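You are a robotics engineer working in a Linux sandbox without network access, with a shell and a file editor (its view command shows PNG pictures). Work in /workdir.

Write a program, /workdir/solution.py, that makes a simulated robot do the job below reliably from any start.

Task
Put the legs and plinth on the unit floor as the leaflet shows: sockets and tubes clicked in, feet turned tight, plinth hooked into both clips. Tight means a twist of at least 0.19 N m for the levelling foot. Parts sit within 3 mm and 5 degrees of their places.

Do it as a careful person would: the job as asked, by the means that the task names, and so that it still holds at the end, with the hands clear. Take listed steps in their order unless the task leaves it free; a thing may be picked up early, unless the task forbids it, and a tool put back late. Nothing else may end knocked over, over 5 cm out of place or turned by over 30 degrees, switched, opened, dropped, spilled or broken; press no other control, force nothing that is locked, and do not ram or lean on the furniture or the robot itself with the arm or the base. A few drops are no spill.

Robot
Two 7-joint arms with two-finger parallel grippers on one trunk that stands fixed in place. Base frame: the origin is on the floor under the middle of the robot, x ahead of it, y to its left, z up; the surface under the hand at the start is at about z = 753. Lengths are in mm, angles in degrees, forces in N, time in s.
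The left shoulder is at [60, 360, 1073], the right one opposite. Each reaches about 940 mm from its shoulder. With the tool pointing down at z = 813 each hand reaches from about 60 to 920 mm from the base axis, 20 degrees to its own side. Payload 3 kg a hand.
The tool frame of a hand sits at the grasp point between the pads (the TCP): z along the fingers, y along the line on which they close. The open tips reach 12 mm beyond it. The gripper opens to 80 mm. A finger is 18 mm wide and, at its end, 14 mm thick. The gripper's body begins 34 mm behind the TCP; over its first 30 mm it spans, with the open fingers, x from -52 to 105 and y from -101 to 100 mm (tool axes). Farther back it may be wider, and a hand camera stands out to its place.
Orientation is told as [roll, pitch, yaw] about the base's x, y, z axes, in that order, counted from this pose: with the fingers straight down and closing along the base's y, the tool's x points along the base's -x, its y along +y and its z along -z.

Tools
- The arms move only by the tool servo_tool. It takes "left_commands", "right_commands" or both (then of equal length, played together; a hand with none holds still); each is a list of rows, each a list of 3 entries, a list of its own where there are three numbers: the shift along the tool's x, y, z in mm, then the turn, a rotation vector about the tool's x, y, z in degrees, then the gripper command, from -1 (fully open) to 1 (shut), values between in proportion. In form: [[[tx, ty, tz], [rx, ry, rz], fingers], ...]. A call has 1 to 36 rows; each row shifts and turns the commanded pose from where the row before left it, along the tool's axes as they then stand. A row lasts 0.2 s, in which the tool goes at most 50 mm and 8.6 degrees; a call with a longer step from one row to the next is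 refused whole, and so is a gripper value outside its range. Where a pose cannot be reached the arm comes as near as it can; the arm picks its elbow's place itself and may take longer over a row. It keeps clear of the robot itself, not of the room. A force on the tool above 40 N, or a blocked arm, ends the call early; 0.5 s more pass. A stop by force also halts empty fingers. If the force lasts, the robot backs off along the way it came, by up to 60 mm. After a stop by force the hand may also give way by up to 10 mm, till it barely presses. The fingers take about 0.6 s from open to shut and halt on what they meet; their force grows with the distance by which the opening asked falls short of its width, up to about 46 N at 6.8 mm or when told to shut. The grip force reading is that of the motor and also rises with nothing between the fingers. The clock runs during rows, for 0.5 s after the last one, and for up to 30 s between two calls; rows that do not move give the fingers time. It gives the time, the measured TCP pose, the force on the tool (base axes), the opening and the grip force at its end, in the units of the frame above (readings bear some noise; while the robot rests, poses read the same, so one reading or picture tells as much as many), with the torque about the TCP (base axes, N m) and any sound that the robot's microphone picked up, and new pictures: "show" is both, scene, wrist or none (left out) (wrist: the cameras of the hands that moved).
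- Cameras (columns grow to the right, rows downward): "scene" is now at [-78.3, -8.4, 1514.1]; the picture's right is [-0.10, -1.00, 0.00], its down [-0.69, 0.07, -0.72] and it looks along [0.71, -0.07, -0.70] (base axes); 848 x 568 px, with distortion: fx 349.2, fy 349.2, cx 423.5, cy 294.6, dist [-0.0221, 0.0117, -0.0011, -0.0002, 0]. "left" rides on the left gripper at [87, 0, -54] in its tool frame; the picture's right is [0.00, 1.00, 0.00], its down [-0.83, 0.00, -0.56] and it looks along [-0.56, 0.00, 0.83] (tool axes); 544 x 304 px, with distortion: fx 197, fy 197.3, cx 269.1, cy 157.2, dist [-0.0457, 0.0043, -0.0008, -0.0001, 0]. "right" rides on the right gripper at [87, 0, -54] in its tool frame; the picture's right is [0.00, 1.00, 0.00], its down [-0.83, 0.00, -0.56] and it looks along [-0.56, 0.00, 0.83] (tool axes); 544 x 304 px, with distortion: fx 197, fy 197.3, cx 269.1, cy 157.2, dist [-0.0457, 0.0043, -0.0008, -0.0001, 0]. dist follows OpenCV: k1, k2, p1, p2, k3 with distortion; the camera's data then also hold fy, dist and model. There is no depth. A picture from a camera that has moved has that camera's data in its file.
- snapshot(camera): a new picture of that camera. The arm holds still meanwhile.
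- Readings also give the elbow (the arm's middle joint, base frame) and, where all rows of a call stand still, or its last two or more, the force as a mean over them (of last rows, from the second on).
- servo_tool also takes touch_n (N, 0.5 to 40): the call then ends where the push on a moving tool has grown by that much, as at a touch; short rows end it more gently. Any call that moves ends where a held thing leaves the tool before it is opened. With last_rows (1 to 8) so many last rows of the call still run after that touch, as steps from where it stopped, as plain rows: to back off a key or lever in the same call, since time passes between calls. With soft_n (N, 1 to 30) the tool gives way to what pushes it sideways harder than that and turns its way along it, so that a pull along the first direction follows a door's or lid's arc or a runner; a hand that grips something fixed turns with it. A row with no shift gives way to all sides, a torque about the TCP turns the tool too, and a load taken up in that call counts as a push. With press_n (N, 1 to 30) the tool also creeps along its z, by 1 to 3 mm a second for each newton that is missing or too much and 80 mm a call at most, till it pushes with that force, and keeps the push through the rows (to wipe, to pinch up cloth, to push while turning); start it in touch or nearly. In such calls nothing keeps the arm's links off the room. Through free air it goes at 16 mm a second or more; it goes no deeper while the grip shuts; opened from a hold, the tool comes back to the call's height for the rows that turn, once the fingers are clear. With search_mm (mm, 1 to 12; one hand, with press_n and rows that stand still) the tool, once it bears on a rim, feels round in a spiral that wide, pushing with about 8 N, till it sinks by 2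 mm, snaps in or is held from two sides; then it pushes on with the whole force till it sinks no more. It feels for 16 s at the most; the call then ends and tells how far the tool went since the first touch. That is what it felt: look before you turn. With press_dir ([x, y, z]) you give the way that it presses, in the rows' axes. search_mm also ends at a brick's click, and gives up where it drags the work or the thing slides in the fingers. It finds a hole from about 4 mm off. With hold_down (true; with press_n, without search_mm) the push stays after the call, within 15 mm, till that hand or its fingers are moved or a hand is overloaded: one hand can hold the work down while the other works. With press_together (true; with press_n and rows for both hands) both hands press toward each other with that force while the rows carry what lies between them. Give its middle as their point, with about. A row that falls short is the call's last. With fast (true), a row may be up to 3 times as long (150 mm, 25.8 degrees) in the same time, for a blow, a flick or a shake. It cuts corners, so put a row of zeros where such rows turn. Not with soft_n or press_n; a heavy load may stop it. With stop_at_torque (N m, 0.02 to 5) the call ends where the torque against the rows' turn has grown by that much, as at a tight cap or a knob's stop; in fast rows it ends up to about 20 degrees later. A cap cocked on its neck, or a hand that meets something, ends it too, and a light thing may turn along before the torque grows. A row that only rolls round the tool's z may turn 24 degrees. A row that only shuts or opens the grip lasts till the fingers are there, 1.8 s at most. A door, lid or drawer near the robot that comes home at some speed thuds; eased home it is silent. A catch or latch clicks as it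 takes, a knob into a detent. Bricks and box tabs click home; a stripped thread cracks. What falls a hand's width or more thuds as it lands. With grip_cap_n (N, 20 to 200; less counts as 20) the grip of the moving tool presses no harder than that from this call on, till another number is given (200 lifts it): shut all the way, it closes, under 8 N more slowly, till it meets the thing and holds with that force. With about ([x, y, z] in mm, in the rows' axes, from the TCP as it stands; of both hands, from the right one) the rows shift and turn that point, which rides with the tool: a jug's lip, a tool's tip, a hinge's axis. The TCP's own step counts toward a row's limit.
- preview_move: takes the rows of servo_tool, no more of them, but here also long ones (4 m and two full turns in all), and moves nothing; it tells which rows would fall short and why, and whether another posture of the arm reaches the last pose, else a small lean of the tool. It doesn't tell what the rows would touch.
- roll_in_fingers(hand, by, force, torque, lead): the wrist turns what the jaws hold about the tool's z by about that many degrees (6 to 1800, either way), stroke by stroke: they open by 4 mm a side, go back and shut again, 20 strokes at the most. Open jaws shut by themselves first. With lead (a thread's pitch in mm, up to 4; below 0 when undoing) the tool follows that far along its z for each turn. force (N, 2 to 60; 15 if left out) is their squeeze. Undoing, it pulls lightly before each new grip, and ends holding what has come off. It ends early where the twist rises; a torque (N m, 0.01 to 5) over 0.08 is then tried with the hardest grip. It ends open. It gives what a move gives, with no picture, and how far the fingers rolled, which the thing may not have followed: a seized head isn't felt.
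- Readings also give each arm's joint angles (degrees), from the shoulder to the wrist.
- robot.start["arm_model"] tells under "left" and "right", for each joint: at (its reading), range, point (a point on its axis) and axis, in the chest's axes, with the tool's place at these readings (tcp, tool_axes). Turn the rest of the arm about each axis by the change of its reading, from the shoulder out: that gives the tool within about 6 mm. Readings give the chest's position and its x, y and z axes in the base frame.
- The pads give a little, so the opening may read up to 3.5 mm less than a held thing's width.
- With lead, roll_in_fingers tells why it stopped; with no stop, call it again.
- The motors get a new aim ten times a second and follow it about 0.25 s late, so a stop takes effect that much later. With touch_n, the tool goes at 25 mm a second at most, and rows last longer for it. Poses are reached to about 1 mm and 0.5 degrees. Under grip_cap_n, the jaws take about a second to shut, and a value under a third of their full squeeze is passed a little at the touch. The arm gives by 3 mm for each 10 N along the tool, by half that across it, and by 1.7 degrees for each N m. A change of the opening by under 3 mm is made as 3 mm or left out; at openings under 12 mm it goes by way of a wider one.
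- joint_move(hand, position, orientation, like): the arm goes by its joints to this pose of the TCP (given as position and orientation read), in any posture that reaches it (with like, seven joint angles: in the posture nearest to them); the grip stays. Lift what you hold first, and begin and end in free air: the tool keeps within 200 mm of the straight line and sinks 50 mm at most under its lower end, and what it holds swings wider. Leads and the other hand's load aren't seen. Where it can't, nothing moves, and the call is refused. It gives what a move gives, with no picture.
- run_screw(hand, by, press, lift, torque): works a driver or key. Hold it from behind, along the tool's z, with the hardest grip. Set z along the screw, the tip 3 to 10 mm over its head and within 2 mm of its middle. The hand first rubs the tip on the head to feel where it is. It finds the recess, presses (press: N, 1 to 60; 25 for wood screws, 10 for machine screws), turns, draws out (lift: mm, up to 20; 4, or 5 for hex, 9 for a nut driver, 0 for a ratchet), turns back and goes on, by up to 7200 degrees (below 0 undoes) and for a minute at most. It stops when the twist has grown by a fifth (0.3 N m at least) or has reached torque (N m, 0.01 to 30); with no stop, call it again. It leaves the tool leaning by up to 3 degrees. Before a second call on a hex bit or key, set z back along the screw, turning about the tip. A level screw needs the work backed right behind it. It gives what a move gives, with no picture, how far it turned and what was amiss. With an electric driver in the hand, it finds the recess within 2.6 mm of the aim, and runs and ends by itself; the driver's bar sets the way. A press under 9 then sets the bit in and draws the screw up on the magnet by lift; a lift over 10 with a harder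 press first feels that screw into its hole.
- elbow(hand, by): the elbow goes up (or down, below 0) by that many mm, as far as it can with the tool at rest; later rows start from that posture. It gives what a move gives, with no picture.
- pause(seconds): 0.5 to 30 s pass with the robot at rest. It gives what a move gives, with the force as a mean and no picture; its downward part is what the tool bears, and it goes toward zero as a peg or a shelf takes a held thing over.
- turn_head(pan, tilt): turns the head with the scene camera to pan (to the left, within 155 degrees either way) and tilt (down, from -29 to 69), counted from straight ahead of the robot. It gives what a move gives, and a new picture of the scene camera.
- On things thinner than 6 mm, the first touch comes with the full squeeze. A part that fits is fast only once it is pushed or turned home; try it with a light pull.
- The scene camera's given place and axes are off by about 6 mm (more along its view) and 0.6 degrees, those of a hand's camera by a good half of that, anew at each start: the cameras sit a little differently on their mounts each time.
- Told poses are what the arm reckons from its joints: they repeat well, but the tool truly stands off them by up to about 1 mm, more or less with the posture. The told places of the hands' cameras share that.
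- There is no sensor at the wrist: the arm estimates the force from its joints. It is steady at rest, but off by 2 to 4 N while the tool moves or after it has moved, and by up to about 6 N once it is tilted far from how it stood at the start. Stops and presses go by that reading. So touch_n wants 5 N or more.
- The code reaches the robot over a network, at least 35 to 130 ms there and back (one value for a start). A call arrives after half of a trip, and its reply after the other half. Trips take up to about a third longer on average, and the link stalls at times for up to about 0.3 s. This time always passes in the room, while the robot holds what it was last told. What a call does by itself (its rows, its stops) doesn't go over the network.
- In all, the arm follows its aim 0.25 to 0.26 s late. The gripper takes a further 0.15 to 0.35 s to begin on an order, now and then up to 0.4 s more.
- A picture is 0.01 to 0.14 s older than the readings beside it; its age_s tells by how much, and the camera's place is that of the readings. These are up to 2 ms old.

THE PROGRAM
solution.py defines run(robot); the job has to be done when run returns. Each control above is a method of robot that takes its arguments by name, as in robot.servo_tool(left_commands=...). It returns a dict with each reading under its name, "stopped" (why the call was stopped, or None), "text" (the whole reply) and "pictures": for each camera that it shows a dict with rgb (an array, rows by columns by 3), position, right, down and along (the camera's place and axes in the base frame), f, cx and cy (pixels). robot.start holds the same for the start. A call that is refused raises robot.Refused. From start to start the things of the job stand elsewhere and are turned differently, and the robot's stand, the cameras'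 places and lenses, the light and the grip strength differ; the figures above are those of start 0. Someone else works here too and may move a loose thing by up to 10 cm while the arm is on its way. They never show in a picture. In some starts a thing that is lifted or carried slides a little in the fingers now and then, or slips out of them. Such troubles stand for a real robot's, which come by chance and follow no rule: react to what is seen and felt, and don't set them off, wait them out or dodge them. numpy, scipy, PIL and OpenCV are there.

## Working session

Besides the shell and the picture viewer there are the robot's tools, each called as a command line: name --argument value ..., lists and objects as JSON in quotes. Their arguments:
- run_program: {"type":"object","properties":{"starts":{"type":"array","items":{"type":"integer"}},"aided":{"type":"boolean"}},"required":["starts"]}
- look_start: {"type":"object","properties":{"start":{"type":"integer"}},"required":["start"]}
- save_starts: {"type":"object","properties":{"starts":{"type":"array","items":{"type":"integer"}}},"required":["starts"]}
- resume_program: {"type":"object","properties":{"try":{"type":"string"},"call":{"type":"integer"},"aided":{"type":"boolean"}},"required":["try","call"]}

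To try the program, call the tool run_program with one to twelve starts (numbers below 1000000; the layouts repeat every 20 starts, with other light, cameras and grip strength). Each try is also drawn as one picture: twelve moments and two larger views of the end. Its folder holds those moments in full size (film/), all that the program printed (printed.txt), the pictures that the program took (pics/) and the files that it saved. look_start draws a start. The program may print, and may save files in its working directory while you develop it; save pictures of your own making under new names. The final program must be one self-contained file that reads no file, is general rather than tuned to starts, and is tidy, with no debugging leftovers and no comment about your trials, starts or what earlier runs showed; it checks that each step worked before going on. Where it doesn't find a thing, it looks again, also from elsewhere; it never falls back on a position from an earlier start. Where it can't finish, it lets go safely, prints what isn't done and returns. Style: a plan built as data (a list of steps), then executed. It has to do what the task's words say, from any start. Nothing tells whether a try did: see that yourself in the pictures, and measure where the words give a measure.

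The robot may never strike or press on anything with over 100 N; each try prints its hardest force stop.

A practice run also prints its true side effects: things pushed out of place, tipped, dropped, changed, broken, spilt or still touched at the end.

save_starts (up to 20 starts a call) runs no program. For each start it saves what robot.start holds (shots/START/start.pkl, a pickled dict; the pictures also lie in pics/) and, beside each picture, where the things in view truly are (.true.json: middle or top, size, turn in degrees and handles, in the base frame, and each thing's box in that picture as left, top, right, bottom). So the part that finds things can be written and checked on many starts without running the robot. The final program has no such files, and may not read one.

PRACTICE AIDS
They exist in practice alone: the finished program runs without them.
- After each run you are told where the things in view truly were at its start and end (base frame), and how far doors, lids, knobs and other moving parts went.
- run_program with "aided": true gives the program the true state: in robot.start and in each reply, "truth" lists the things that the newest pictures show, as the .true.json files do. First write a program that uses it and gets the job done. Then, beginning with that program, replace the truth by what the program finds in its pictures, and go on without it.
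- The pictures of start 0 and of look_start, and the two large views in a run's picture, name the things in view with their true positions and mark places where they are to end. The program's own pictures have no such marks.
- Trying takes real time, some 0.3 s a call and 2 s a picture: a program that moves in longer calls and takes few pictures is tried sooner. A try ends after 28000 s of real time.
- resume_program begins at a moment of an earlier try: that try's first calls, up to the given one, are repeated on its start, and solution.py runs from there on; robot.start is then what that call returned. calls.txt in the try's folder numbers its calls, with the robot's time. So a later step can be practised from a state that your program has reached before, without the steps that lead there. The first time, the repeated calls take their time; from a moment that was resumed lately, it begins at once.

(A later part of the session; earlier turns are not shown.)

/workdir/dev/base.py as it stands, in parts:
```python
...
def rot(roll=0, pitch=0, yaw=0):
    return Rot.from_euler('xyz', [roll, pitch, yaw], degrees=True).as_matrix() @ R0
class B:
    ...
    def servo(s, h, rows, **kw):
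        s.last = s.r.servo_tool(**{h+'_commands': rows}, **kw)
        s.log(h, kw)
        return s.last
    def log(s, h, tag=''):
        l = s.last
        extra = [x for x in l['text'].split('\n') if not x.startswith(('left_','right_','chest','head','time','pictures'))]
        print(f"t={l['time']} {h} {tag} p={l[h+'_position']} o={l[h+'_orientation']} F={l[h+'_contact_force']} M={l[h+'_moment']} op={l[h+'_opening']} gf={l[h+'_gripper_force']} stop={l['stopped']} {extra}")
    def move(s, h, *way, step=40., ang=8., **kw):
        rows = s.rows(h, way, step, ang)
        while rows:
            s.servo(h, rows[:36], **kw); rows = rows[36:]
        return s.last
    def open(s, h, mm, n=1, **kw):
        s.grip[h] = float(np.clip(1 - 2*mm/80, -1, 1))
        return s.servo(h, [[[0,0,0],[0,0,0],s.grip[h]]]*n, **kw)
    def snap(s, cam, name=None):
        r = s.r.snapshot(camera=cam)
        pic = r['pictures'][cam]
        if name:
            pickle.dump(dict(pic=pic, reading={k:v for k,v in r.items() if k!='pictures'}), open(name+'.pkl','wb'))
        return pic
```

run_program --starts '[0]' --aided true

```text
start 0: the program ran to its end; ended at 35 s after 32 calls; force stops 0; side effects: none; picture: runs/003_start0/film.png
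truly, at the start (base frame, mm): plinth clip middle [699.0, -390.0, 766.0], turned -103.0 degrees; plinth clip middle [797.0, -378.0, 766.0], turned -102.0 degrees; plinth board middle [725.0, -451.0, 807.0], turned -180.0 degrees; leg socket middle [600.0, 202.0, 765.0], turned -90.0 degrees; leg tube middle [600.0, -300.0, 785.0], turned -90.0 degrees; levelling foot middle [600.0, 292.0, 769.0], turned -90.0 degrees; leg socket middle [685.0, 202.0, 765.0], turned -90.0 degrees; leg tube middle [685.0, -300.0, 785.0], turned -90.0 degrees; levelling foot middle [685.0, 292.0, 769.0], turned -90.0 degrees; leg socket middle [770.0, 202.0, 765.0], turned -90.0 degrees; leg tube middle [770.0, -300.0, 785.0], turned -90.0 degrees; levelling foot middle [770.0, 292.0, 769.0], turned -90.0 degrees; leg socket middle [855.0, 202.0, 765.0], turned -90.0 degrees; leg tube middle [855.0, -300.0, 785.0], turned -90.0 degrees; levelling foot middle [855.0, 292.0, 769.0], turned -90.0 degrees
truly, at the end (base frame, mm): plinth clip middle [699.0, -390.0, 766.0], turned -103.0 degrees; plinth clip middle [797.0, -378.0, 766.0], turned -102.0 degrees; plinth board middle [725.0, -451.0, 807.0], turned -180.0 degrees; leg socket middle [600.0, 202.0, 765.0], turned -90.0 degrees; leg tube middle [600.0, -300.0, 785.0], turned -90.0 degrees; levelling foot middle [600.0, 292.0, 769.0], turned -90.0 degrees; leg socket middle [685.0, 202.0, 765.0], turned -90.0 degrees; leg tube middle [685.0, -300.0, 785.0], turned -90.0 degrees; levelling foot middle [685.0, 292.0, 769.0], turned -90.0 degrees; leg socket middle [770.0, 202.0, 765.0], turned -90.0 degrees; leg tube middle [770.0, -300.0, 785.0], turned -90.0 degrees; levelling foot middle [770.0, 292.0, 769.0], turned -90.0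 degrees; leg socket middle [855.0, 202.0, 765.0], turned -90.0 degrees; leg tube middle [855.0, -300.0, 785.0], turned -90.0 degrees; levelling foot middle [855.0, 292.0, 769.0], turned -90.0 degrees
0.1 stop=None ["right joints allow a turn about the tool's z of: [110.0, -250.0]"]
t=11.5 right {} p=[900.3, -121.1, 849.2] o=[-0.3, -34.9, 0.4] F=[-3.4, 0.2, 1.0] M=[0.12, -0.19, 0.13] op=80.0 gf=0.0 stop=None ["right joints allow a turn about the tool's z of: [110.0, -250.0]"]
t=13.5 right {} p=[898.9, -41.2, 850.3] o=[0.0, -35.2, -0.3] F=[-2.5, 0.1, -0.3] M=[0.15, -0.35, 0.14] op=80.0 gf=0.0 stop=None ["right joints allow a turn about the tool's z of: [0.0, 0.0]"]
t=14.4 right {} p=[898.9, -40.7, 850.8] o=[0.0, -35.3, -0.3] F=[-1.9, 0.7, -1.5] M=[0.05, -0.34, 0.13] op=80.0 gf=0.2 stop=None ['right hand out of reach, approached as far as the arm can: row 1 (row 1: the arm is stretched; short by 28.0 mm and 0.0 degrees)', "right joints allow a turn about the tool's z of: [90.0, -250.0]"]
t=16.6 right {} p=[720.3, -40.5, 950.1] o=[0.3, 0.0, -0.1] F=[-2.1, -1.5, -1.1] M=[0.14, -0.13, 0.1] op=80.0 gf=0.1 stop=None ["right joints allow a turn about the tool's z of: [100.0, -260.0]"]
t=18.1 right {} p=[719.7, -40.1, 915.4] o=[0.1, 20.7, 0.3] F=[-2.1, -1.5, -0.1] M=[0.17, 0.02, -0.08] op=80.0 gf=0.1 stop=None ['right hand out of reach, approached as far as the arm can: row 3 (row 3: the arm is stretched; short by 3.0 mm and 2.0 degrees)', "right joints allow a turn about the tool's z of: [90.0, -240.0]"]
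t=21.7 right {} p=[619.2, -327.2, 920.9] o=[-0.1, 0.0, -0.2] F=[-2.2, -1.7, -0.1] M=[0.29, -0.18, -0.02] op=80.0 gf=0.1 stop=None ["right joints allow a turn about the tool's z of: [120.0, -250.0]"]
t=23.8 right {} p=[699.1, -371.2, 899.7] o=[-0.1, 0.0, -0.2] F=[-2.2, -0.7, 0.3] M=[0.08, -0.23, -0.02] op=80.0 gf=0.1 stop=None ["right joints allow a turn about the tool's z of: [150.0, -240.0]"]
t=26.5 right {} p=[699.7, -370.4, 900.5] o=[0.2, 0.1, -79.9] F=[-1.5, -1.9, -0.1] M=[0.28, -0.01, -0.08] op=80.0 gf=0.0 stop=None ["right joints allow a turn about the tool's z of: [70.0, -320.0]"]
t=31.2 right {} p=[720.6, -449.8, 920.3] o=[0.3, 0.0, 80.1] F=[-3.2, 0.4, -0.8] M=[0.07, -0.31, -0.09] op=80.0 gf=0.0 stop=None ["right joints allow a turn about the tool's z of: [230.0, -150.0]"]
t=33.1 left {} p=[620.1, 246.7, 860.6] o=[0.1, 0.1, 0.0] F=[-0.4, 1.1, -1.4] M=[-0.28, -0.07, 0.0] op=80.0 gf=0.0 stop=None ["left joints allow a turn about the tool's z of: [260.0, -140.0]"]
t=34.6 left {} p=[579.9, 248.4, 820.0] o=[-0.3, -30.2, 0.0] F=[-0.9, -0.3, 0.2] M=[0.05, 0.03, -0.07] op=80.0 gf=0.0 stop=None ["left joints allow a turn about the tool's z of: [300.0, -170.0]"]
```

```bash
cd /workdir/runs/003_start0; ls . pics film; cat printed.txt | cut -c1-1500 | head -30; cat calls.txt | head
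```

```text
.:
calls.txt
film
film.png
floor.pkl
floor2.pkl
leaf0.pkl
leaf1.pkl
leaf2.pkl
leaf3.pkl
leaf4.pkl
leaf5.pkl
leaf6.pkl
pics
plinth.pkl
plinth2.pkl
printed.txt
scene.pkl
sock.pkl
sock2.pkl
solution.py
tubes.pkl
tubes2.pkl

film:
00_0s.png
01_6s.png
02_6s.png
03_12s.png
04_17s.png
05_17s.png
06_22s.png
07_22s.png
08_31s.png
09_35s.png
10_35s.png
11_35s.png

pics:
000_left.json
000_left.png
000_right.json
000_right.png
000_scene.json
000_scene.png
003_right.json
003_right.png
006_right.json
006_right.png
008_right.json
008_right.png
010_right.json
010_right.png
013_right.json
013_right.png
015_right.json
015_right.png
017_right.json
017_right.png
020_right.json
020_right.png
022_right.json
022_right.png
025_right.json
025_right.png
027_right.json
027_right.png
029_right.json
029_right.png
032_right.json
032_right.png
034_left.json
034_left.png
036_left.json
036_left.png
037_scene.json
037_scene.png
/workdir/runs/003_start0 ['Refused', '__class__', '__delattr__', '__dict__', '__dir__', '__doc__', '__eq__', '__firstlineno__', '__format__', '__ge__', '__getattr__', '__getattribute__', '__getstate__', '__gt__', '__hash__', '__init__', '__init_subclass__', '__le__', '__lt__', '__module__', '__ne__', '__new__', '__reduce__', '__reduce_ex__', '__repr__', '__setattr__', '__sizeof__', '__static_attributes__', '__str__', '__subclasshook__', '__weakref__', '_answer', '_n', 'start']
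t=1.2 left {} p=[549.4, 349.8, 1049.8] o=[-0.1, -0.1, 0.0] F=[1.2, -2.3, -2.0] M=[0.02, 0.04, 0.1] op=80.0 gf=0.2 stop=None ["left joints allow a turn about the tool's z of: [210.0, -120.0]"]
t=4.3 right {} p=[830.2, -41.0, 961.5] o=[0.2, -35.0, -0.2] F=[-3.2, -0.2, 0.8] M=[0.09, -0.43, 0.09] op=80.0 gf=0.0 stop=None ["right joints allow a turn about the tool's z of: [110.0, -270.0]"]
{'stopped': None, 'text': "time: 4.3\nleft_position: [549.7, 349.9, 1050.0]\nleft_orientation: [0.0, 0.0, 0.0]\nleft_contact_force: [0.7, -1.9, -2.2]\nleft_moment: [-0.08, -0.03, 0.18]\nleft_opening: 80.0\nleft_gripper_force: 0.0\nleft_joint angles: [3.3, -8.5, -2.1, 131.6, -0.4, 56.8, 1.5]\nleft_elbow: [94.9, 361.1, 1397.9]\nright_position: [830.2, -41.0, 961.5]\nright_orientation: [0.2, -35.0, -0.2]\nright_contact_force: [-3.2, -0.2, 0.8]\nright_moment: [0.09, -0.43, 0.09]\nright_opening: 80.0\nright_gripper_force: 0.0\nright_joint angles: [26.6, 46.1, -4.8, 76.9, -23.1, 26.5, 42.4]\nright_elbow: [318.1, -238.1, 1233.1]\nright joints allow a turn about the tool's z of: [110.0, -270.0]\nchest position: [0.2, -0.0, 1072.8]\nchest axes: [[1.0, 0.0, 0.0], [0.0, 1.0, 0.0], [0.0, 0.0, 1.0]]\nhead pan, tilt: [-5.6, 44.3]", 'time': 4.3, 'left_position': [549.7, 349.9, 1050.0], 'left_orientation': [0.0, 0.0, 0.0], 'left_contact_force': [0.7, -1.9, -2.2], 'left_moment': [-0.08, -0.03, 0.18], 'left_opening': 80.0, 'left_gripper_force': 0.0, 'left_joint angles': [3.3, -8.5, -2.1, 131.6, -0.4, 56.8, 1.5], 'left_elbow': [94.9, 361.1, 1397.9], 'right_position': [830.2, -41.0, 961.5], 'right_orientation': [0.2, -35.0, -0.2], 'right_contact_force': [-3.2, -0.2, 0.8], 'right_moment': [0.09, -0.43, 0.09], 'right_opening': 80.0, 'right_gripper_force': 0.0, 'right_joint angles': [26.6, 46.1, -4.8, 76.9, -23.1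, 26.5, 42.4], 'right_elbow': [318.1, -238.1, 1233.1], "right joints allow a turn about
t=5.9 right {} p=[878.7, 16.6, 937.9] o=[0.1, -35.0, -0.1] F=[-2.4, -1.3, -0.3] M=[0.26, -0.33, 0.26] op=80.0 gf=0.0 stop=None ['right hand out of reach, approached as far as the arm can: row 3 (row 3: the arm is stretched; short by 33.0 mm and 0.0 degrees)', "right joints allow a turn about the tool's z of: [80.0, -250.0]"]
t=7.2 right {} p=[900.3, -40.4, 931.2] o=[0.1, -35.1, -0.1] F=[-2.9, -0.2, 1.0] M=[0.11, -0.25, 0.08] op=80.0 gf=0.1 stop=None ["right joints allow a turn about the tool's z of: [90.0, -250.0]"]
t=9.3 right {} p=[900.3, -118.6, 930.1] o=[-0.3, -34.9, 0.4] F=[-1.2, 0.7, -0.2] M=[0.06, -0.26, 0.13] op=80.0 gf=0.1 stop=None ["right joints allow a turn about the tool's z of: [110.0, -250.0]"]
t=11.5 right {} p=[900.3, -121.1, 849.2] o=[-0.3, -34.9, 0.4] F=[-3.4, 0.2, 1.0] M=[0.12, -0.19, 0.13] op=80.0 gf=0.0 stop=None ["right joints allow a turn about the tool's z of: [110.0, -250.0]"]
t=13.5 right {} p=[898.9, -41.2, 850.3] o=[0.0, -35.2, -0.3] F=[-2.5, 0.1, -0.3] M=[0.15, -0.35, 0.14] op=80.0 gf=0.0 stop=None ["right joints allow a turn about the tool's z of: [0.0, 0.0]"]
t=14.4 right {} p=[898.9, -40.7, 850.8] o=[0.0, -35.3, -0.3] F=[-1.9, 0.7, -1.5] M=[0.05, -0.34, 0.13] op=80.0 gf=0.2 stop=None ['right hand out of reach, approached as far as the arm can: row 1 (row 1: the arm is stretched; short by 28.0 mm and 0.0 degrees)', "right joints allow a turn about the tool's z of: [90.0, -250.0]"]
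t=16.6 right {} p=[720.3, -40.5, 950.1] o=[0.3, 0.0, -0.1] F=[-2.1, -1.5, -1.1] M=[0.14, -0.13, 0.1] op=80.0 gf=0.1 stop=None ["right joints allow a turn about the tool's z of: [100.0, -260.0]"]
t=18.1 right {} p=[719.7, -40.1, 915.4] o=[0.1, 20.7, 0.3] F=[-2.1, -1.5, -0.1] M=[0.17, 0.02, -0.08] op=80.0 gf=0.1 stop=None ['right hand out of reach, approached as far as the arm can: row 3 (row 3: the arm is stretched; short by 3.0 mm and 2.0 degrees)', "right joints allow a turn about the tool's z of: [90.0, -240.0]"]
t=21.7 right {} p=[619.2, -327.2, 920.9] o=[-0.1, 0.0, -0.2] F=[-2.2, -1.7, -0.1] M=[0.29, -0.18, -0.02] op=80.0 gf=0.1 stop=None ["right joints allow a turn about the tool's z of: [120.0, -250.0]"]
t=23.8 right {} p=[699.1, -371.2, 899.7] o=[-0.1, 0.0, -0.2] F=[-2.2, -0.7, 0.3] M=[0.08, -0.23, -0.02] op=80.0 gf=0.1 stop=None ["right joints allow a turn about the tool's z of: [150.0, -240.0]"]
t=26.5 right {} p=[699.7, -370.4, 900.5] o=[0.2, 0.1, -79.9] F=[-1.5, -1.9, -0.1] M=[0.28, -0.01, -0.08] op=80.0 gf=0.0 stop=None ["right joints allow a turn about the tool's z of: [70.0, -320.0]"]
t=31.2 right {} p=[720.6, -449.8, 920.3] o=[0.3, 0.0, 80.1] F=[-3.2, 0.4, -0.8] M=[0.07, -0.31, -0.09] op=80.0 gf=0.0 stop=None ["right joints allow a turn about the tool's z of: [230.0, -150.0]"]
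t=33.1 left {} p=[620.1, 246.7, 860.6] o=[0.1, 0.1, 0.0] F=[-0.4, 1.1, -1.4] M=[-0.28, -0.07, 0.0] op=80.0 gf=0.0 stop=None ["left joints allow a turn about the tool's z of: [260.0, -140.0]"]
t=34.6 left {} p=[579.9, 248.4, 820.0] o=[-0.3, -30.2, 0.0] F=[-0.9, -0.3, 0.2] M=[0.05, 0.03, -0.07] op=80.0 gf=0.0 stop=None ["left joints allow a turn about the tool's z of: [300.0, -170.0]"]
1 1.2 s servo_tool
2 4.3 s servo_tool
3 4.4 s snapshot
4 5.9 s servo_tool
5 6.0 s snapshot
6 7.2 s servo_tool
7 7.3 s snapshot
8 9.3 s servo_tool
9 9.5 s snapshot
10 11.5 s servo_tool
```

```bash
cd /workdir/dev; cat > mont.py <<'EOF'
import sys, pickle, numpy as np
from PIL import Image, ImageDraw
def load(f):
    if f.endswith('.pkl'):
        d=pickle.load(open(f,'rb')); return Image.fromarray((d['pic'] if 'pic' in d else d)['rgb'])
    return Image.open(f).convert('RGB')
out,cols,scale,flip=sys.argv[1],int(sys.argv[2]),float(sys.argv[3]),int(sys.argv[4])
ims=[]
for f in sys.argv[5:]:
    im=load(f)
    if flip: im=im.rotate(180)
    im=im.resize((int(im.width*scale),int(im.height*scale)),Image.LANCZOS)
    ImageDraw.Draw(im).text((3,3),f.split('/')[-1],fill=(0,255,0))
    ims.append(im)
w=max(i.width for i in ims);h=max(i.height for i in ims)
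W=Image.new('RGB',(w*cols,h*((len(ims)+cols-1)//cols)))
for i,im in enumerate(ims): W.paste(im,(w*(i%cols),h*(i//cols)))
W.save('/workdir/pics/'+out+'.png')
EOF
cd ../runs/003_start0; python3 ../../dev/mont.py m1 1 2.5 1 leaf2.pkl leaf5.pkl
```

```text
(no output)
```

View /workdir/pics/m1.png

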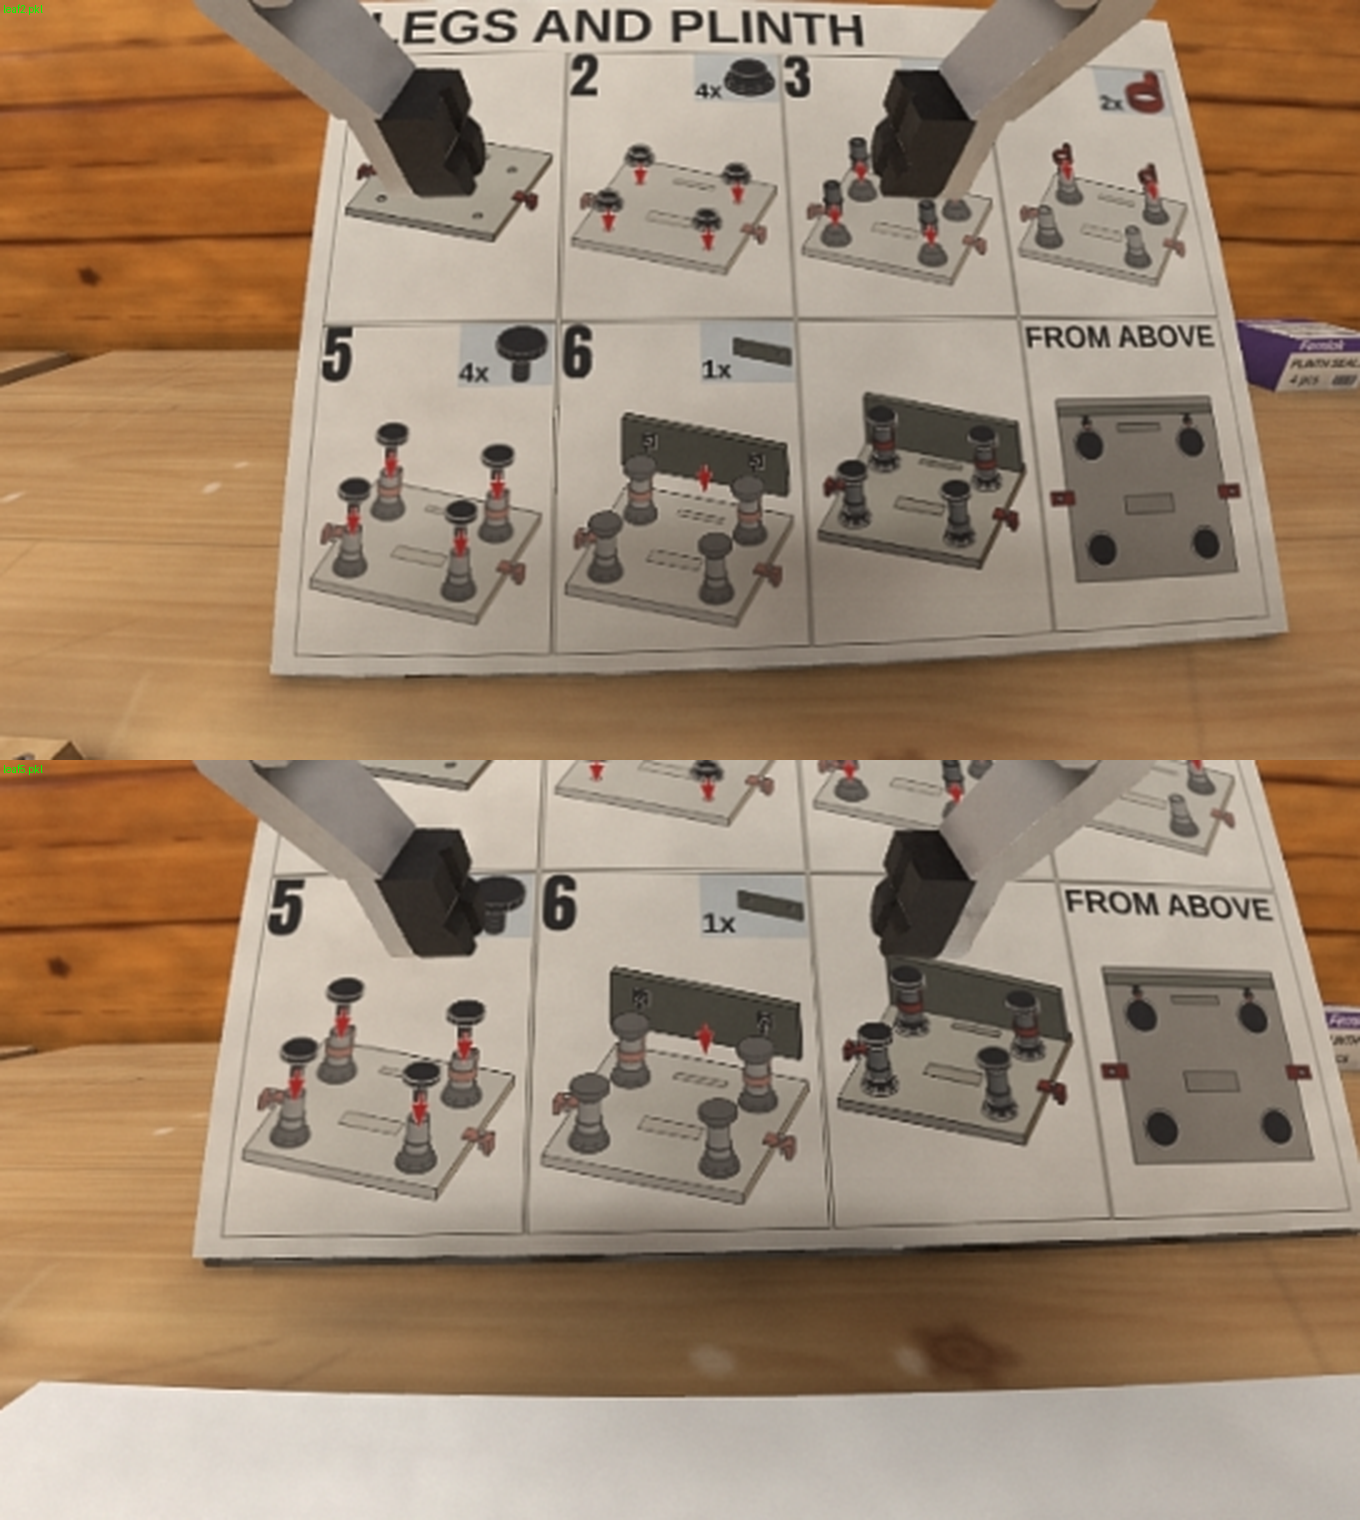

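```bash
cd /workdir/runs/003_start0; python3 ../../dev/mont.py m1 2 1.8 1 floor.pkl floor2.pkl tubes.pkl tubes2.pkl plinth.pkl plinth2.pkl sock.pkl sock2.pkl
```

```text
(no output)
```

View /workdir/pics/m1.png

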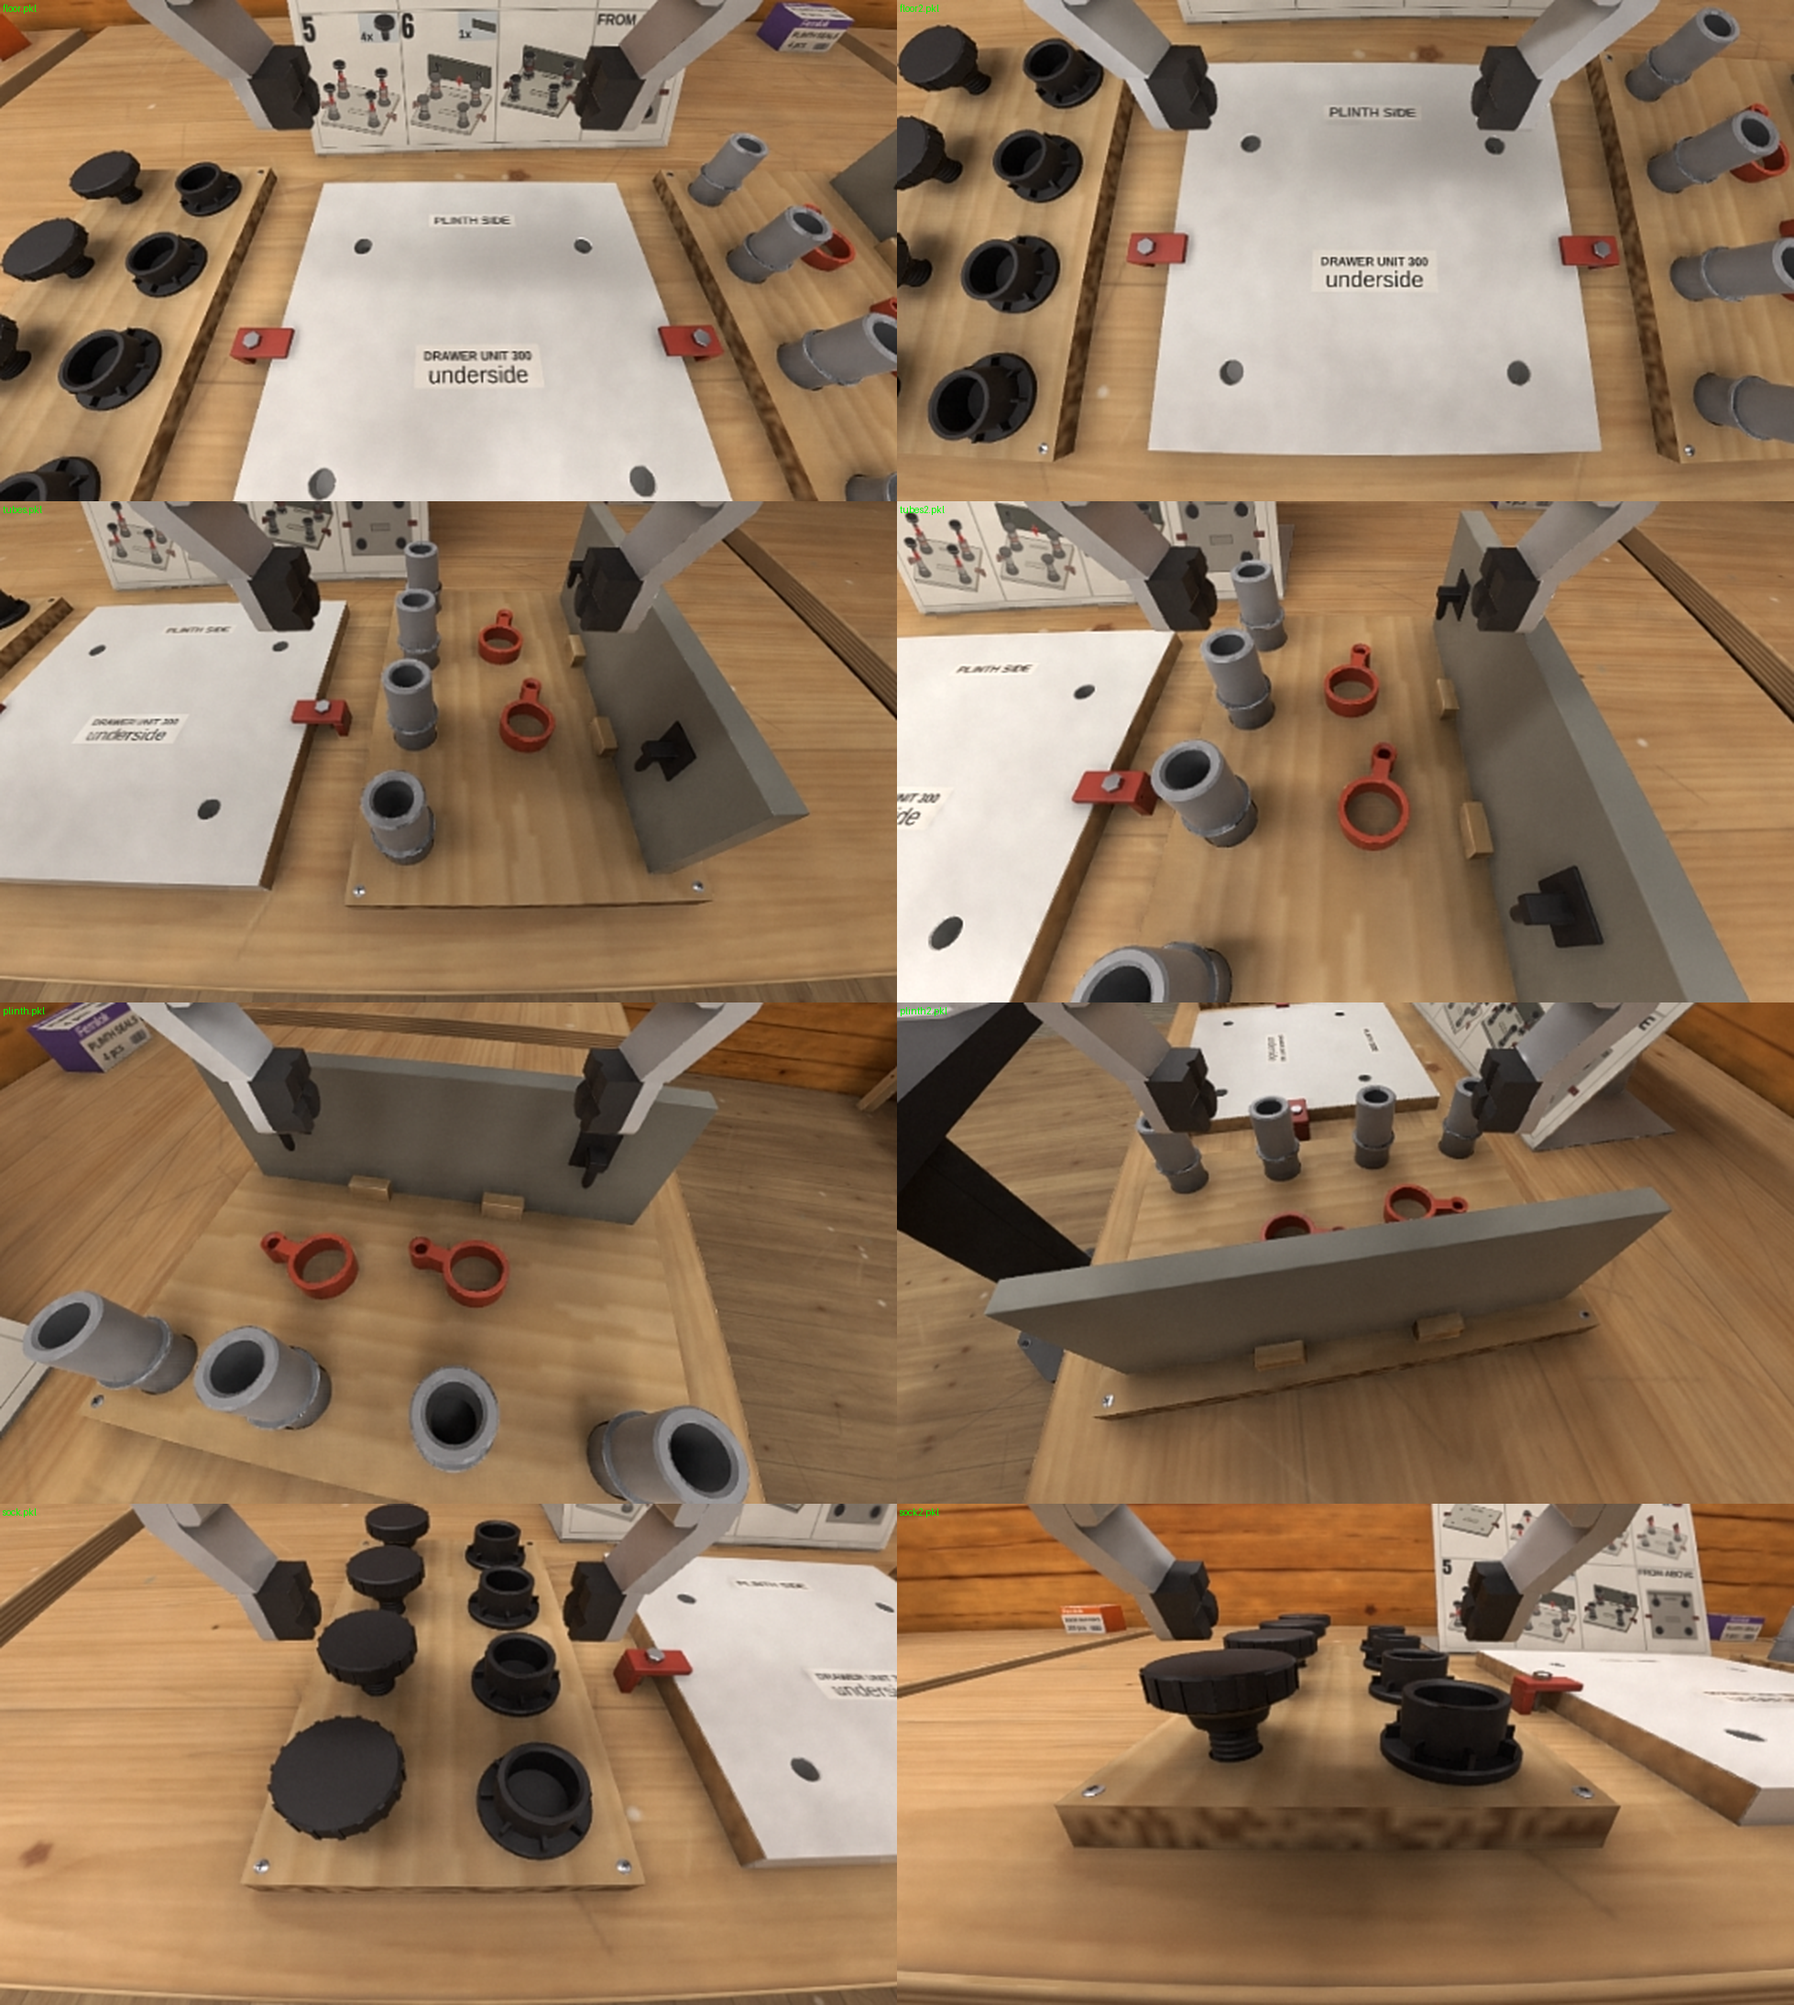

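```bash
cd /workdir/dev; cat > vis.py <<'EOF'
import numpy as np, cv2, pickle, json
class Cam:
    def __init__(s, pic):
        s.rgb=pic['rgb']; s.p=np.array(pic['position'],float)
        R=np.array([pic['right'],pic['down'],pic['along']],float).T
        u,_,vt=np.linalg.svd(R); s.R=u@vt
        s.K=np.array([[pic['f'],0,pic['cx']],[0,pic.get('fy',pic['f']),pic['cy']],[0,0,1.]])
        s.d=np.array(pic.get('dist',[0]*5),float)
    def project(s,P):
        P=np.asarray(P,float); q=(P-s.p)@s.R
        z=np.maximum(q[...,2],1e-6); x=q[...,0]/z;y=q[...,1]/z
        r2=x*x+y*y;k1,k2,p1,p2,k3=s.d
        g=1+k1*r2+k2*r2*r2+k3*r2**3
        u=x*g+2*p1*x*y+p2*(r2+2*x*x); v=y*g+p1*(r2+2*y*y)+2*p2*x*y
        return np.stack([u*s.K[0,0]+s.K[0,2],v*s.K[1,1]+s.K[1,2]],-1)
    def ray(s,uv):
        uv=np.asarray(uv,float); n=cv2.undistortPointsIter(uv.reshape(-1,1,2),s.K,s.d,None,None,(3,30,1e-9)).reshape(-1,2)
        d=np.c_[n,np.ones(len(n))]@s.R.T
        return (d/np.linalg.norm(d,axis=1,keepdims=True)).reshape(uv.shape[:-1]+(3,))
    def plane(s,uv,z):
        d=s.ray(uv); return s.p+d*((z-s.p[2])/d[...,2:3])
    def ortho(s,x0,x1,y0,y1,z,k=2):
        xs=np.arange(x1,x0,-1/k); ys=np.arange(y1,y0,-1/k)
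        X,Y=np.meshgrid(xs,ys,indexing='ij')
        uv=s.project(np.stack([X,Y,np.full_like(X,z)],-1)).astype(np.float32)
        return cv2.remap(s.rgb,uv[...,0],uv[...,1],cv2.INTER_CUBIC)
def load(f):
    d=pickle.load(open(f,'rb')); return Cam(d['pic'])
def loadpng(f):
    d=json.load(open(f.replace('.png','.json'))); d['rgb']=cv2.imread(f)[...,::-1].copy(); return Cam(d)
def save(name,im): cv2.imwrite('/workdir/pics/'+name+'.png',im[...,::-1] if im.ndim==3 else im)
EOF
cat > t.py <<'EOF'
from vis import *
for s in range(20):
    d=pickle.load(open(f'../shots/{s}/start.pkl','rb'))
    for cam in ['right']:
        c=Cam(d['pictures'][cam]); o=c.ortho(560,920,-220,130,758,2)
        g=cv2.GaussianBlur(o.astype(np.float32).mean(2),(0,0),1.5); bg=cv2.medianBlur(g.astype(np.uint8),61)
        n,l,st,ce=cv2.connectedComponentsWithStats((g<0.65*bg).astype(np.uint8))
        print(s,cam,round(c.K[0,0]),[(round(920-y/2,1),round(130-x/2,1),round(np.sqrt(a/np.pi),1)) for (x,y),(_,_,w,h,a) in zip(ce.tolist(),st.tolist()) if 300<a<1200 and abs(w-h)<10 and a>0.65*w*h])
c=load('../runs/003_start0/floor2.pkl')
o=c.ortho(560,920,-240,140,758,3)
for x in range(560,920,20): cv2.line(o,(0,(920-x)*3),(12,(920-x)*3),(0,0,255)); cv2.putText(o,str(x),(14,(920-x)*3),0,0.4,(0,0,255))
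for y in range(-240,140,20): cv2.line(o,((140-y)*3,0),((140-y)*3,12),(0,0,255)); cv2.putText(o,str(y),((140-y)*3-10,24),0,0.4,(0,0,255))
save('m1',o)
EOF
python3 t.py | sed 's/np.float64//g'
```

```text
0 right 197 [(797.0, 42.8, (14.8)), (796.2, -156.9, (13.8)), (622.6, 42.4, (15.3)), (621.5, -156.7, (14.7))]
1 right 197 [(794.7, 45.5, (14.0)), (793.7, -153.3, (13.5)), (690.5, 109.3, (16.7)), (620.9, 44.9, (14.6)), (620.2, -153.3, (14.1))]
2 right 197 [(793.3, 41.4, (15.2)), (792.7, -156.4, (15.1)), (690.5, -214.2, (10.9)), (620.5, 41.7, (15.2)), (619.7, -156.0, (15.6))]
3 right 197 [(787.5, 40.5, (13.3)), (787.3, -156.8, (13.9)), (614.7, 40.5, (14.8)), (615.1, -157.1, (14.2))]
4 right 197 [(787.3, -159.2, (13.9)), (786.1, 34.4, (13.7)), (616.8, 35.5, (14.7)), (616.3, -158.7, (15.3))]
5 right 197 [(787.7, -162.5, (13.8)), (787.9, 32.4, (13.1)), (617.6, 33.4, (14.2)), (617.5, -161.3, (14.6))]
6 right 197 [(793.9, -160.7, (14.6)), (793.0, 36.7, (14.4)), (619.6, 36.4, (14.6)), (620.3, -161.0, (14.6))]
7 right 197 [(795.0, 49.0, (13.1)), (794.7, -150.7, (13.0)), (620.7, 48.8, (15.3)), (620.9, -150.7, (15.1))]
8 right 197 [(787.8, 36.8, (15.2)), (787.5, -158.4, (14.3)), (618.0, -157.8, (15.5)), (617.5, 36.4, (14.5))]
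9 right 197 [(793.3, -154.3, (14.4)), (792.1, 41.4, (14.2)), (620.5, -155.0, (14.8)), (619.1, 41.6, (14.2))]
10 right 197 [(786.7, -159.3, (13.7)), (784.4, 34.2, (10.8)), (616.6, 34.5, (13.8)), (617.1, -159.3, (13.6))]
11 right 197 [(785.9, -160.6, (14.4)), (785.7, 31.1, (12.9)), (618.1, 33.2, (14.8)), (617.4, -159.5, (15.1))]
12 right 197 [(798.6, 43.4, (14.1)), (798.2, -153.8, (13.9)), (626.1, 44.0, (14.7)), (625.5, -153.0, (15.1))]
13 right 197 [(791.6, 32.1, (13.2)), (790.6, -163.5, (12.9)), (619.7, 32.8, (14.0)), (619.4, -162.8, (14.4))]
14 right 197 [(789.0, -157.5, (13.8)), (788.7, 35.6, (13.7)), (620.2, -156.9, (14.6)), (619.3, 35.7, (13.6))]
15 right 197 [(915.3, 81.2, (10.9)), (789.4, -157.4, (14.4)), (788.5, 38.0, (13.6)), (617.5, 37.4, (14.7)), (617.7, -157.7, (14.4))]
16 right 197 [(791.6, -159.4, (14.8)), (791.1, 35.0, (13.8)), (621.6, 35.4, (14.8)), (621.0, -158.4, (15.0))]
17 right 197 [(785.1, 35.7, (14.5)), (785.1, -158.2, (14.5)), (614.5, 36.4, (15.2)), (614.4, -157.8, (15.0))]
18 right 197 [(794.5, -154.2, (14.5)), (792.2, 42.4, (13.1)), (622.0, -155.7, (15.1)), (620.1, 41.6, (15.1))]
19 right 197 [(788.9, 34.3, (14.4)), (787.5, -162.6, (15.1)), (616.5, 35.3, (14.8)), (615.6, -162.3, (15.2))]
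```

View /workdir/pics/m1.png

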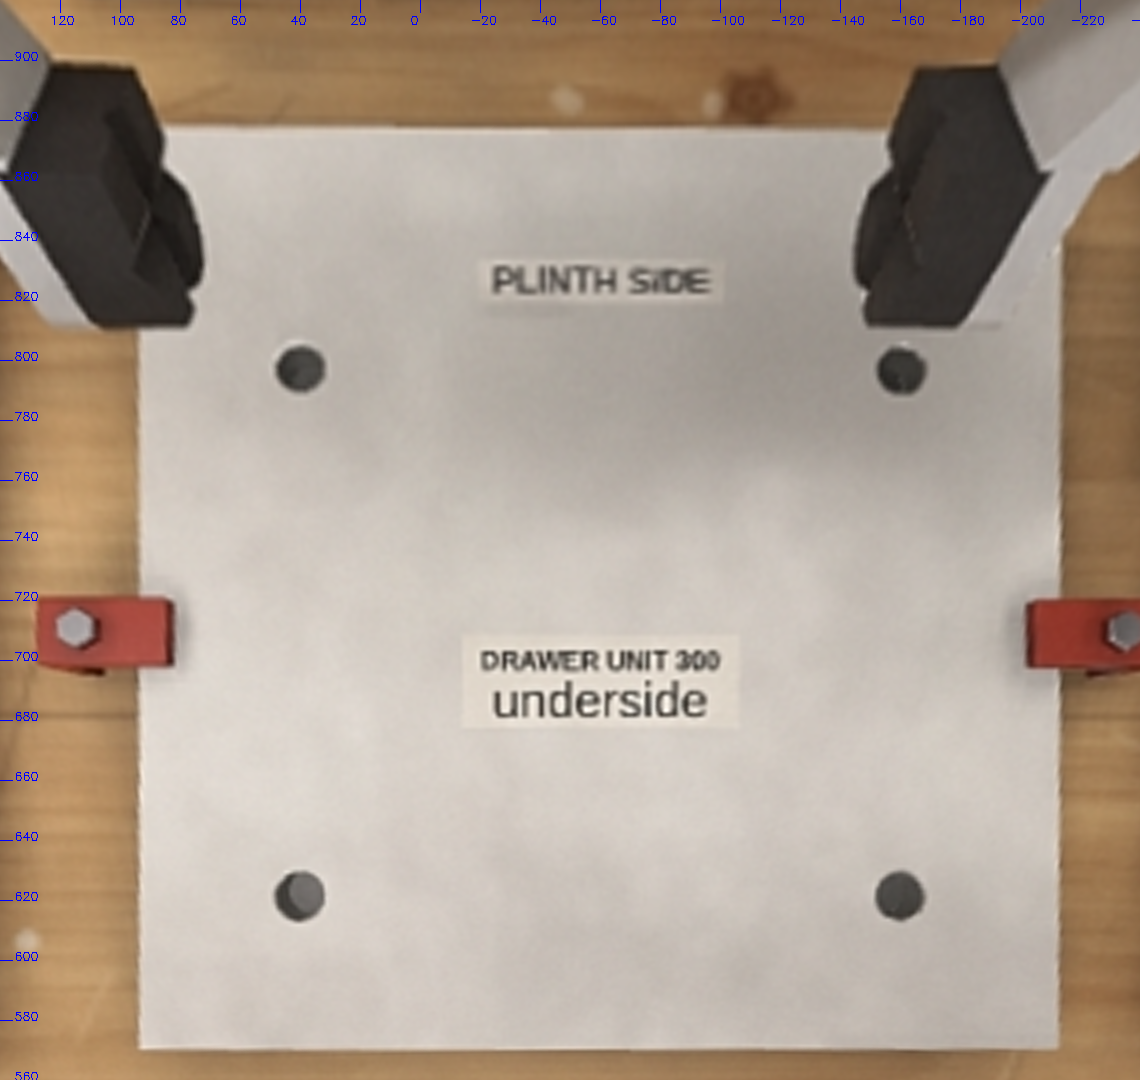

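```bash
cd /workdir/dev; grep -h -o '{"name": "leaflet[^}]*}' ../shots/*/pics/*.true.json; python3 - <<'EOF'
import pickle
for s in range(6):
    d=pickle.load(open(f'../shots/{s}/start.pkl','rb'))
    for c in ['left','right']:
        p=d['pictures'][c]; print(s,c,p['f'],p['fy'],p['cx'],p['cy'],p['dist'],p['position']-d[c+'_position'],p['right'],p['along'])
EOF
cat > e2.py <<'EOF'
def lean(h, p, tilt, yaw):
    sh = np.array([60, 360 if h=='left' else -360]); a = np.degrees(np.arctan2(p[1]-sh[1], p[0]-sh[0]))
    return rot(0,-tilt,a)
def run(robot):
    b = B(robot)
    def pv(h, p, R, tag=''):
        rows = b.rows(h, [(p,R)], 4000, 170)
        r = robot.preview_move(**{h+'_commands': rows})
        print(h, p, tag, r['text'][:400].replace('\n',' | '))
    for h,p in [('left',[855,202,775]),('left',[855,292,790]),('left',[790,38,775]),('left',[790,38,855]),('left',[790,38,900]),('left',[620,-158,775]),('right',[790,38,820]),('right',[855,-300,805]),('right',[600,202,775]),('right',[600,292,790]),('left',[790,-158,880])]:
        for t in (0,10,20):
            pv(h,p,lean(h,p,t,0),f'tilt{t}')
    for y in (-60,-90,-120):
        for phi in (0,30,50):
            for z in (845,865):
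                R = Rot.from_euler('x',phi,degrees=True).as_matrix() @ rot(0,0,90)
                pv('right',[848,y,z],R,f'phi{phi}')
    b.move('left', ([500,400,1050], rot()))
    for h,o in (('right','left'),('left','right')):
        sg = 1 if h=='left' else -1
        views = [([720,-60,950],0,15,0),([690,-60,900],0,20,0),([690,-60-sg*40,920],0,10,-sg*80),([690,-60+sg*40,920],0,10,sg*80),([640,-60,900],0,-10,0),([680,-60,1020],0,10,-sg*40)] if h=='right' else \
                [([660,0,950],0,0,0),([640,0,900],0,0,-30),([640,-20,920],0,0,-100),([640,40,920],0,0,70),([600,-60,900],0,-10,0),([640,0,1020],0,0,-40)]
        for i,(p,r,pt,yw) in enumerate(views):
            b.move(h,(p,rot(r,pt,yw)))
            for k in range(2): b.servo(h,[[[0,0,0],[0,0,0],-1]])
            b.snap(h,f'cal_{h}{i}')
        b.move(h,([500,sg*400,1050], rot()))
EOF
cat base.py e2.py > ../solution.py
```

```text
{"name": "leaflet", "centre": [1039.0, -74.0, 873.0], "size": [420.0, 193.0, 265.0], "yaw": -83.0, "tilt": 0, "foot_top_z": [740.0, 1005.0], "box": [42, 205, 235, 326]}
{"name": "leaflet", "centre": [1039.0, -74.0, 873.0], "size": [420.0, 193.0, 265.0], "yaw": -83.0, "tilt": 0, "foot_top_z": [740.0, 1005.0], "box": [240, 204, 438, 313]}
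{"name": "leaflet", "centre": [1039.0, -74.0, 873.0], "size": [420.0, 193.0, 265.0], "yaw": -83.0, "tilt": 0, "foot_top_z": [740.0, 1005.0], "box": [341, 153, 480, 263]}
0 left 197.0 197.3 269.1 157.2 [-0.0457  0.0043 -0.0008 -0.0001  0.    ] [-87.9   0.5  54.6] [3.e-04 1.e+00 5.e-04] [ 5.627e-01  4.000e-04 -8.267e-01]
0 right 197.0 197.3 269.1 157.2 [-0.0457  0.0043 -0.0008 -0.0001  0.    ] [-86.   -1.6  53.4] [2.e-04 1.e+00 5.e-04] [ 5.627e-01  3.000e-04 -8.267e-01]
1 left 197.0 197.3 269.1 157.2 [-0.0457  0.0043 -0.0008 -0.0001  0.    ] [-86.   -1.1  54.6] [-1.0e-04  1.0e+00  1.2e-03] [ 0.5638  0.0011 -0.8259]
1 right 197.0 197.3 269.1 157.2 [-0.0457  0.0043 -0.0008 -0.0001  0.    ] [-86.6   1.6  53.4] [-2.e-04  1.e+00  4.e-04] [ 5.634e-01  5.000e-04 -8.262e-01]
2 left 197.0 197.3 269.1 157.2 [-0.0457  0.0043 -0.0008 -0.0001  0.    ] [-85.4  -1.2  54.3] [-4.e-04  1.e+00  7.e-04] [ 5.618e-01  8.000e-04 -8.273e-01]
2 right 197.0 197.3 269.1 157.2 [-0.0457  0.0043 -0.0008 -0.0001  0.    ] [-86.6   1.7  53.5] [-1.e-04  1.e+00  7.e-04] [ 5.620e-01  6.000e-04 -8.272e-01]
3 left 197.0 197.3 269.1 157.2 [-0.0457  0.0043 -0.0008 -0.0001  0.    ] [-85.6   1.   54.5] [-2.0e-04  1.0e+00  2.2e-03] [ 0.5606  0.0019 -0.828 ]
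3 right 197.0 197.3 269.1 157.2 [-0.0457  0.0043 -0.0008 -0.0001  0.    ] [-88.1  -0.1  53.5] [-0.0012  1.      0.0011] [ 0.5631  0.0016 -0.8264]
4 left 197.0 197.3 269.1 157.2 [-0.0457  0.0043 -0.0008 -0.0001  0.    ] [-85.9  -0.5  54.4] [1.3e-03 1.0e+00 1.0e-04] [ 5.631e-01 -7.000e-04 -8.264e-01]
4 right 197.0 197.3 269.1 157.2 [-0.0457  0.0043 -0.0008 -0.0001  0.    ] [-87.3   0.7  53.3] [ 2.e-04  1.e+00 -4.e-04] [ 5.619e-01 -5.000e-04 -8.272e-01]
5 left 197.0 197.3 269.1 157.2 [-0.0457  0.0043 -0.0008 -0.0001  0.    ] [-86.3   0.7  54.2] [-9.0e-04  1.0e+00 -1.2e-03] [ 5.622e-01 -5.000e-04 -8.270e-01]
5 right 197.0 197.3 269.1 157.2 [-0.0457  0.0043 -0.0008 -0.0001  0.    ] [-87.4  -0.6  53.7] [-3.0e-04  1.0e+00 -1.4e-03] [ 0.5623 -0.0009 -0.8269]
```

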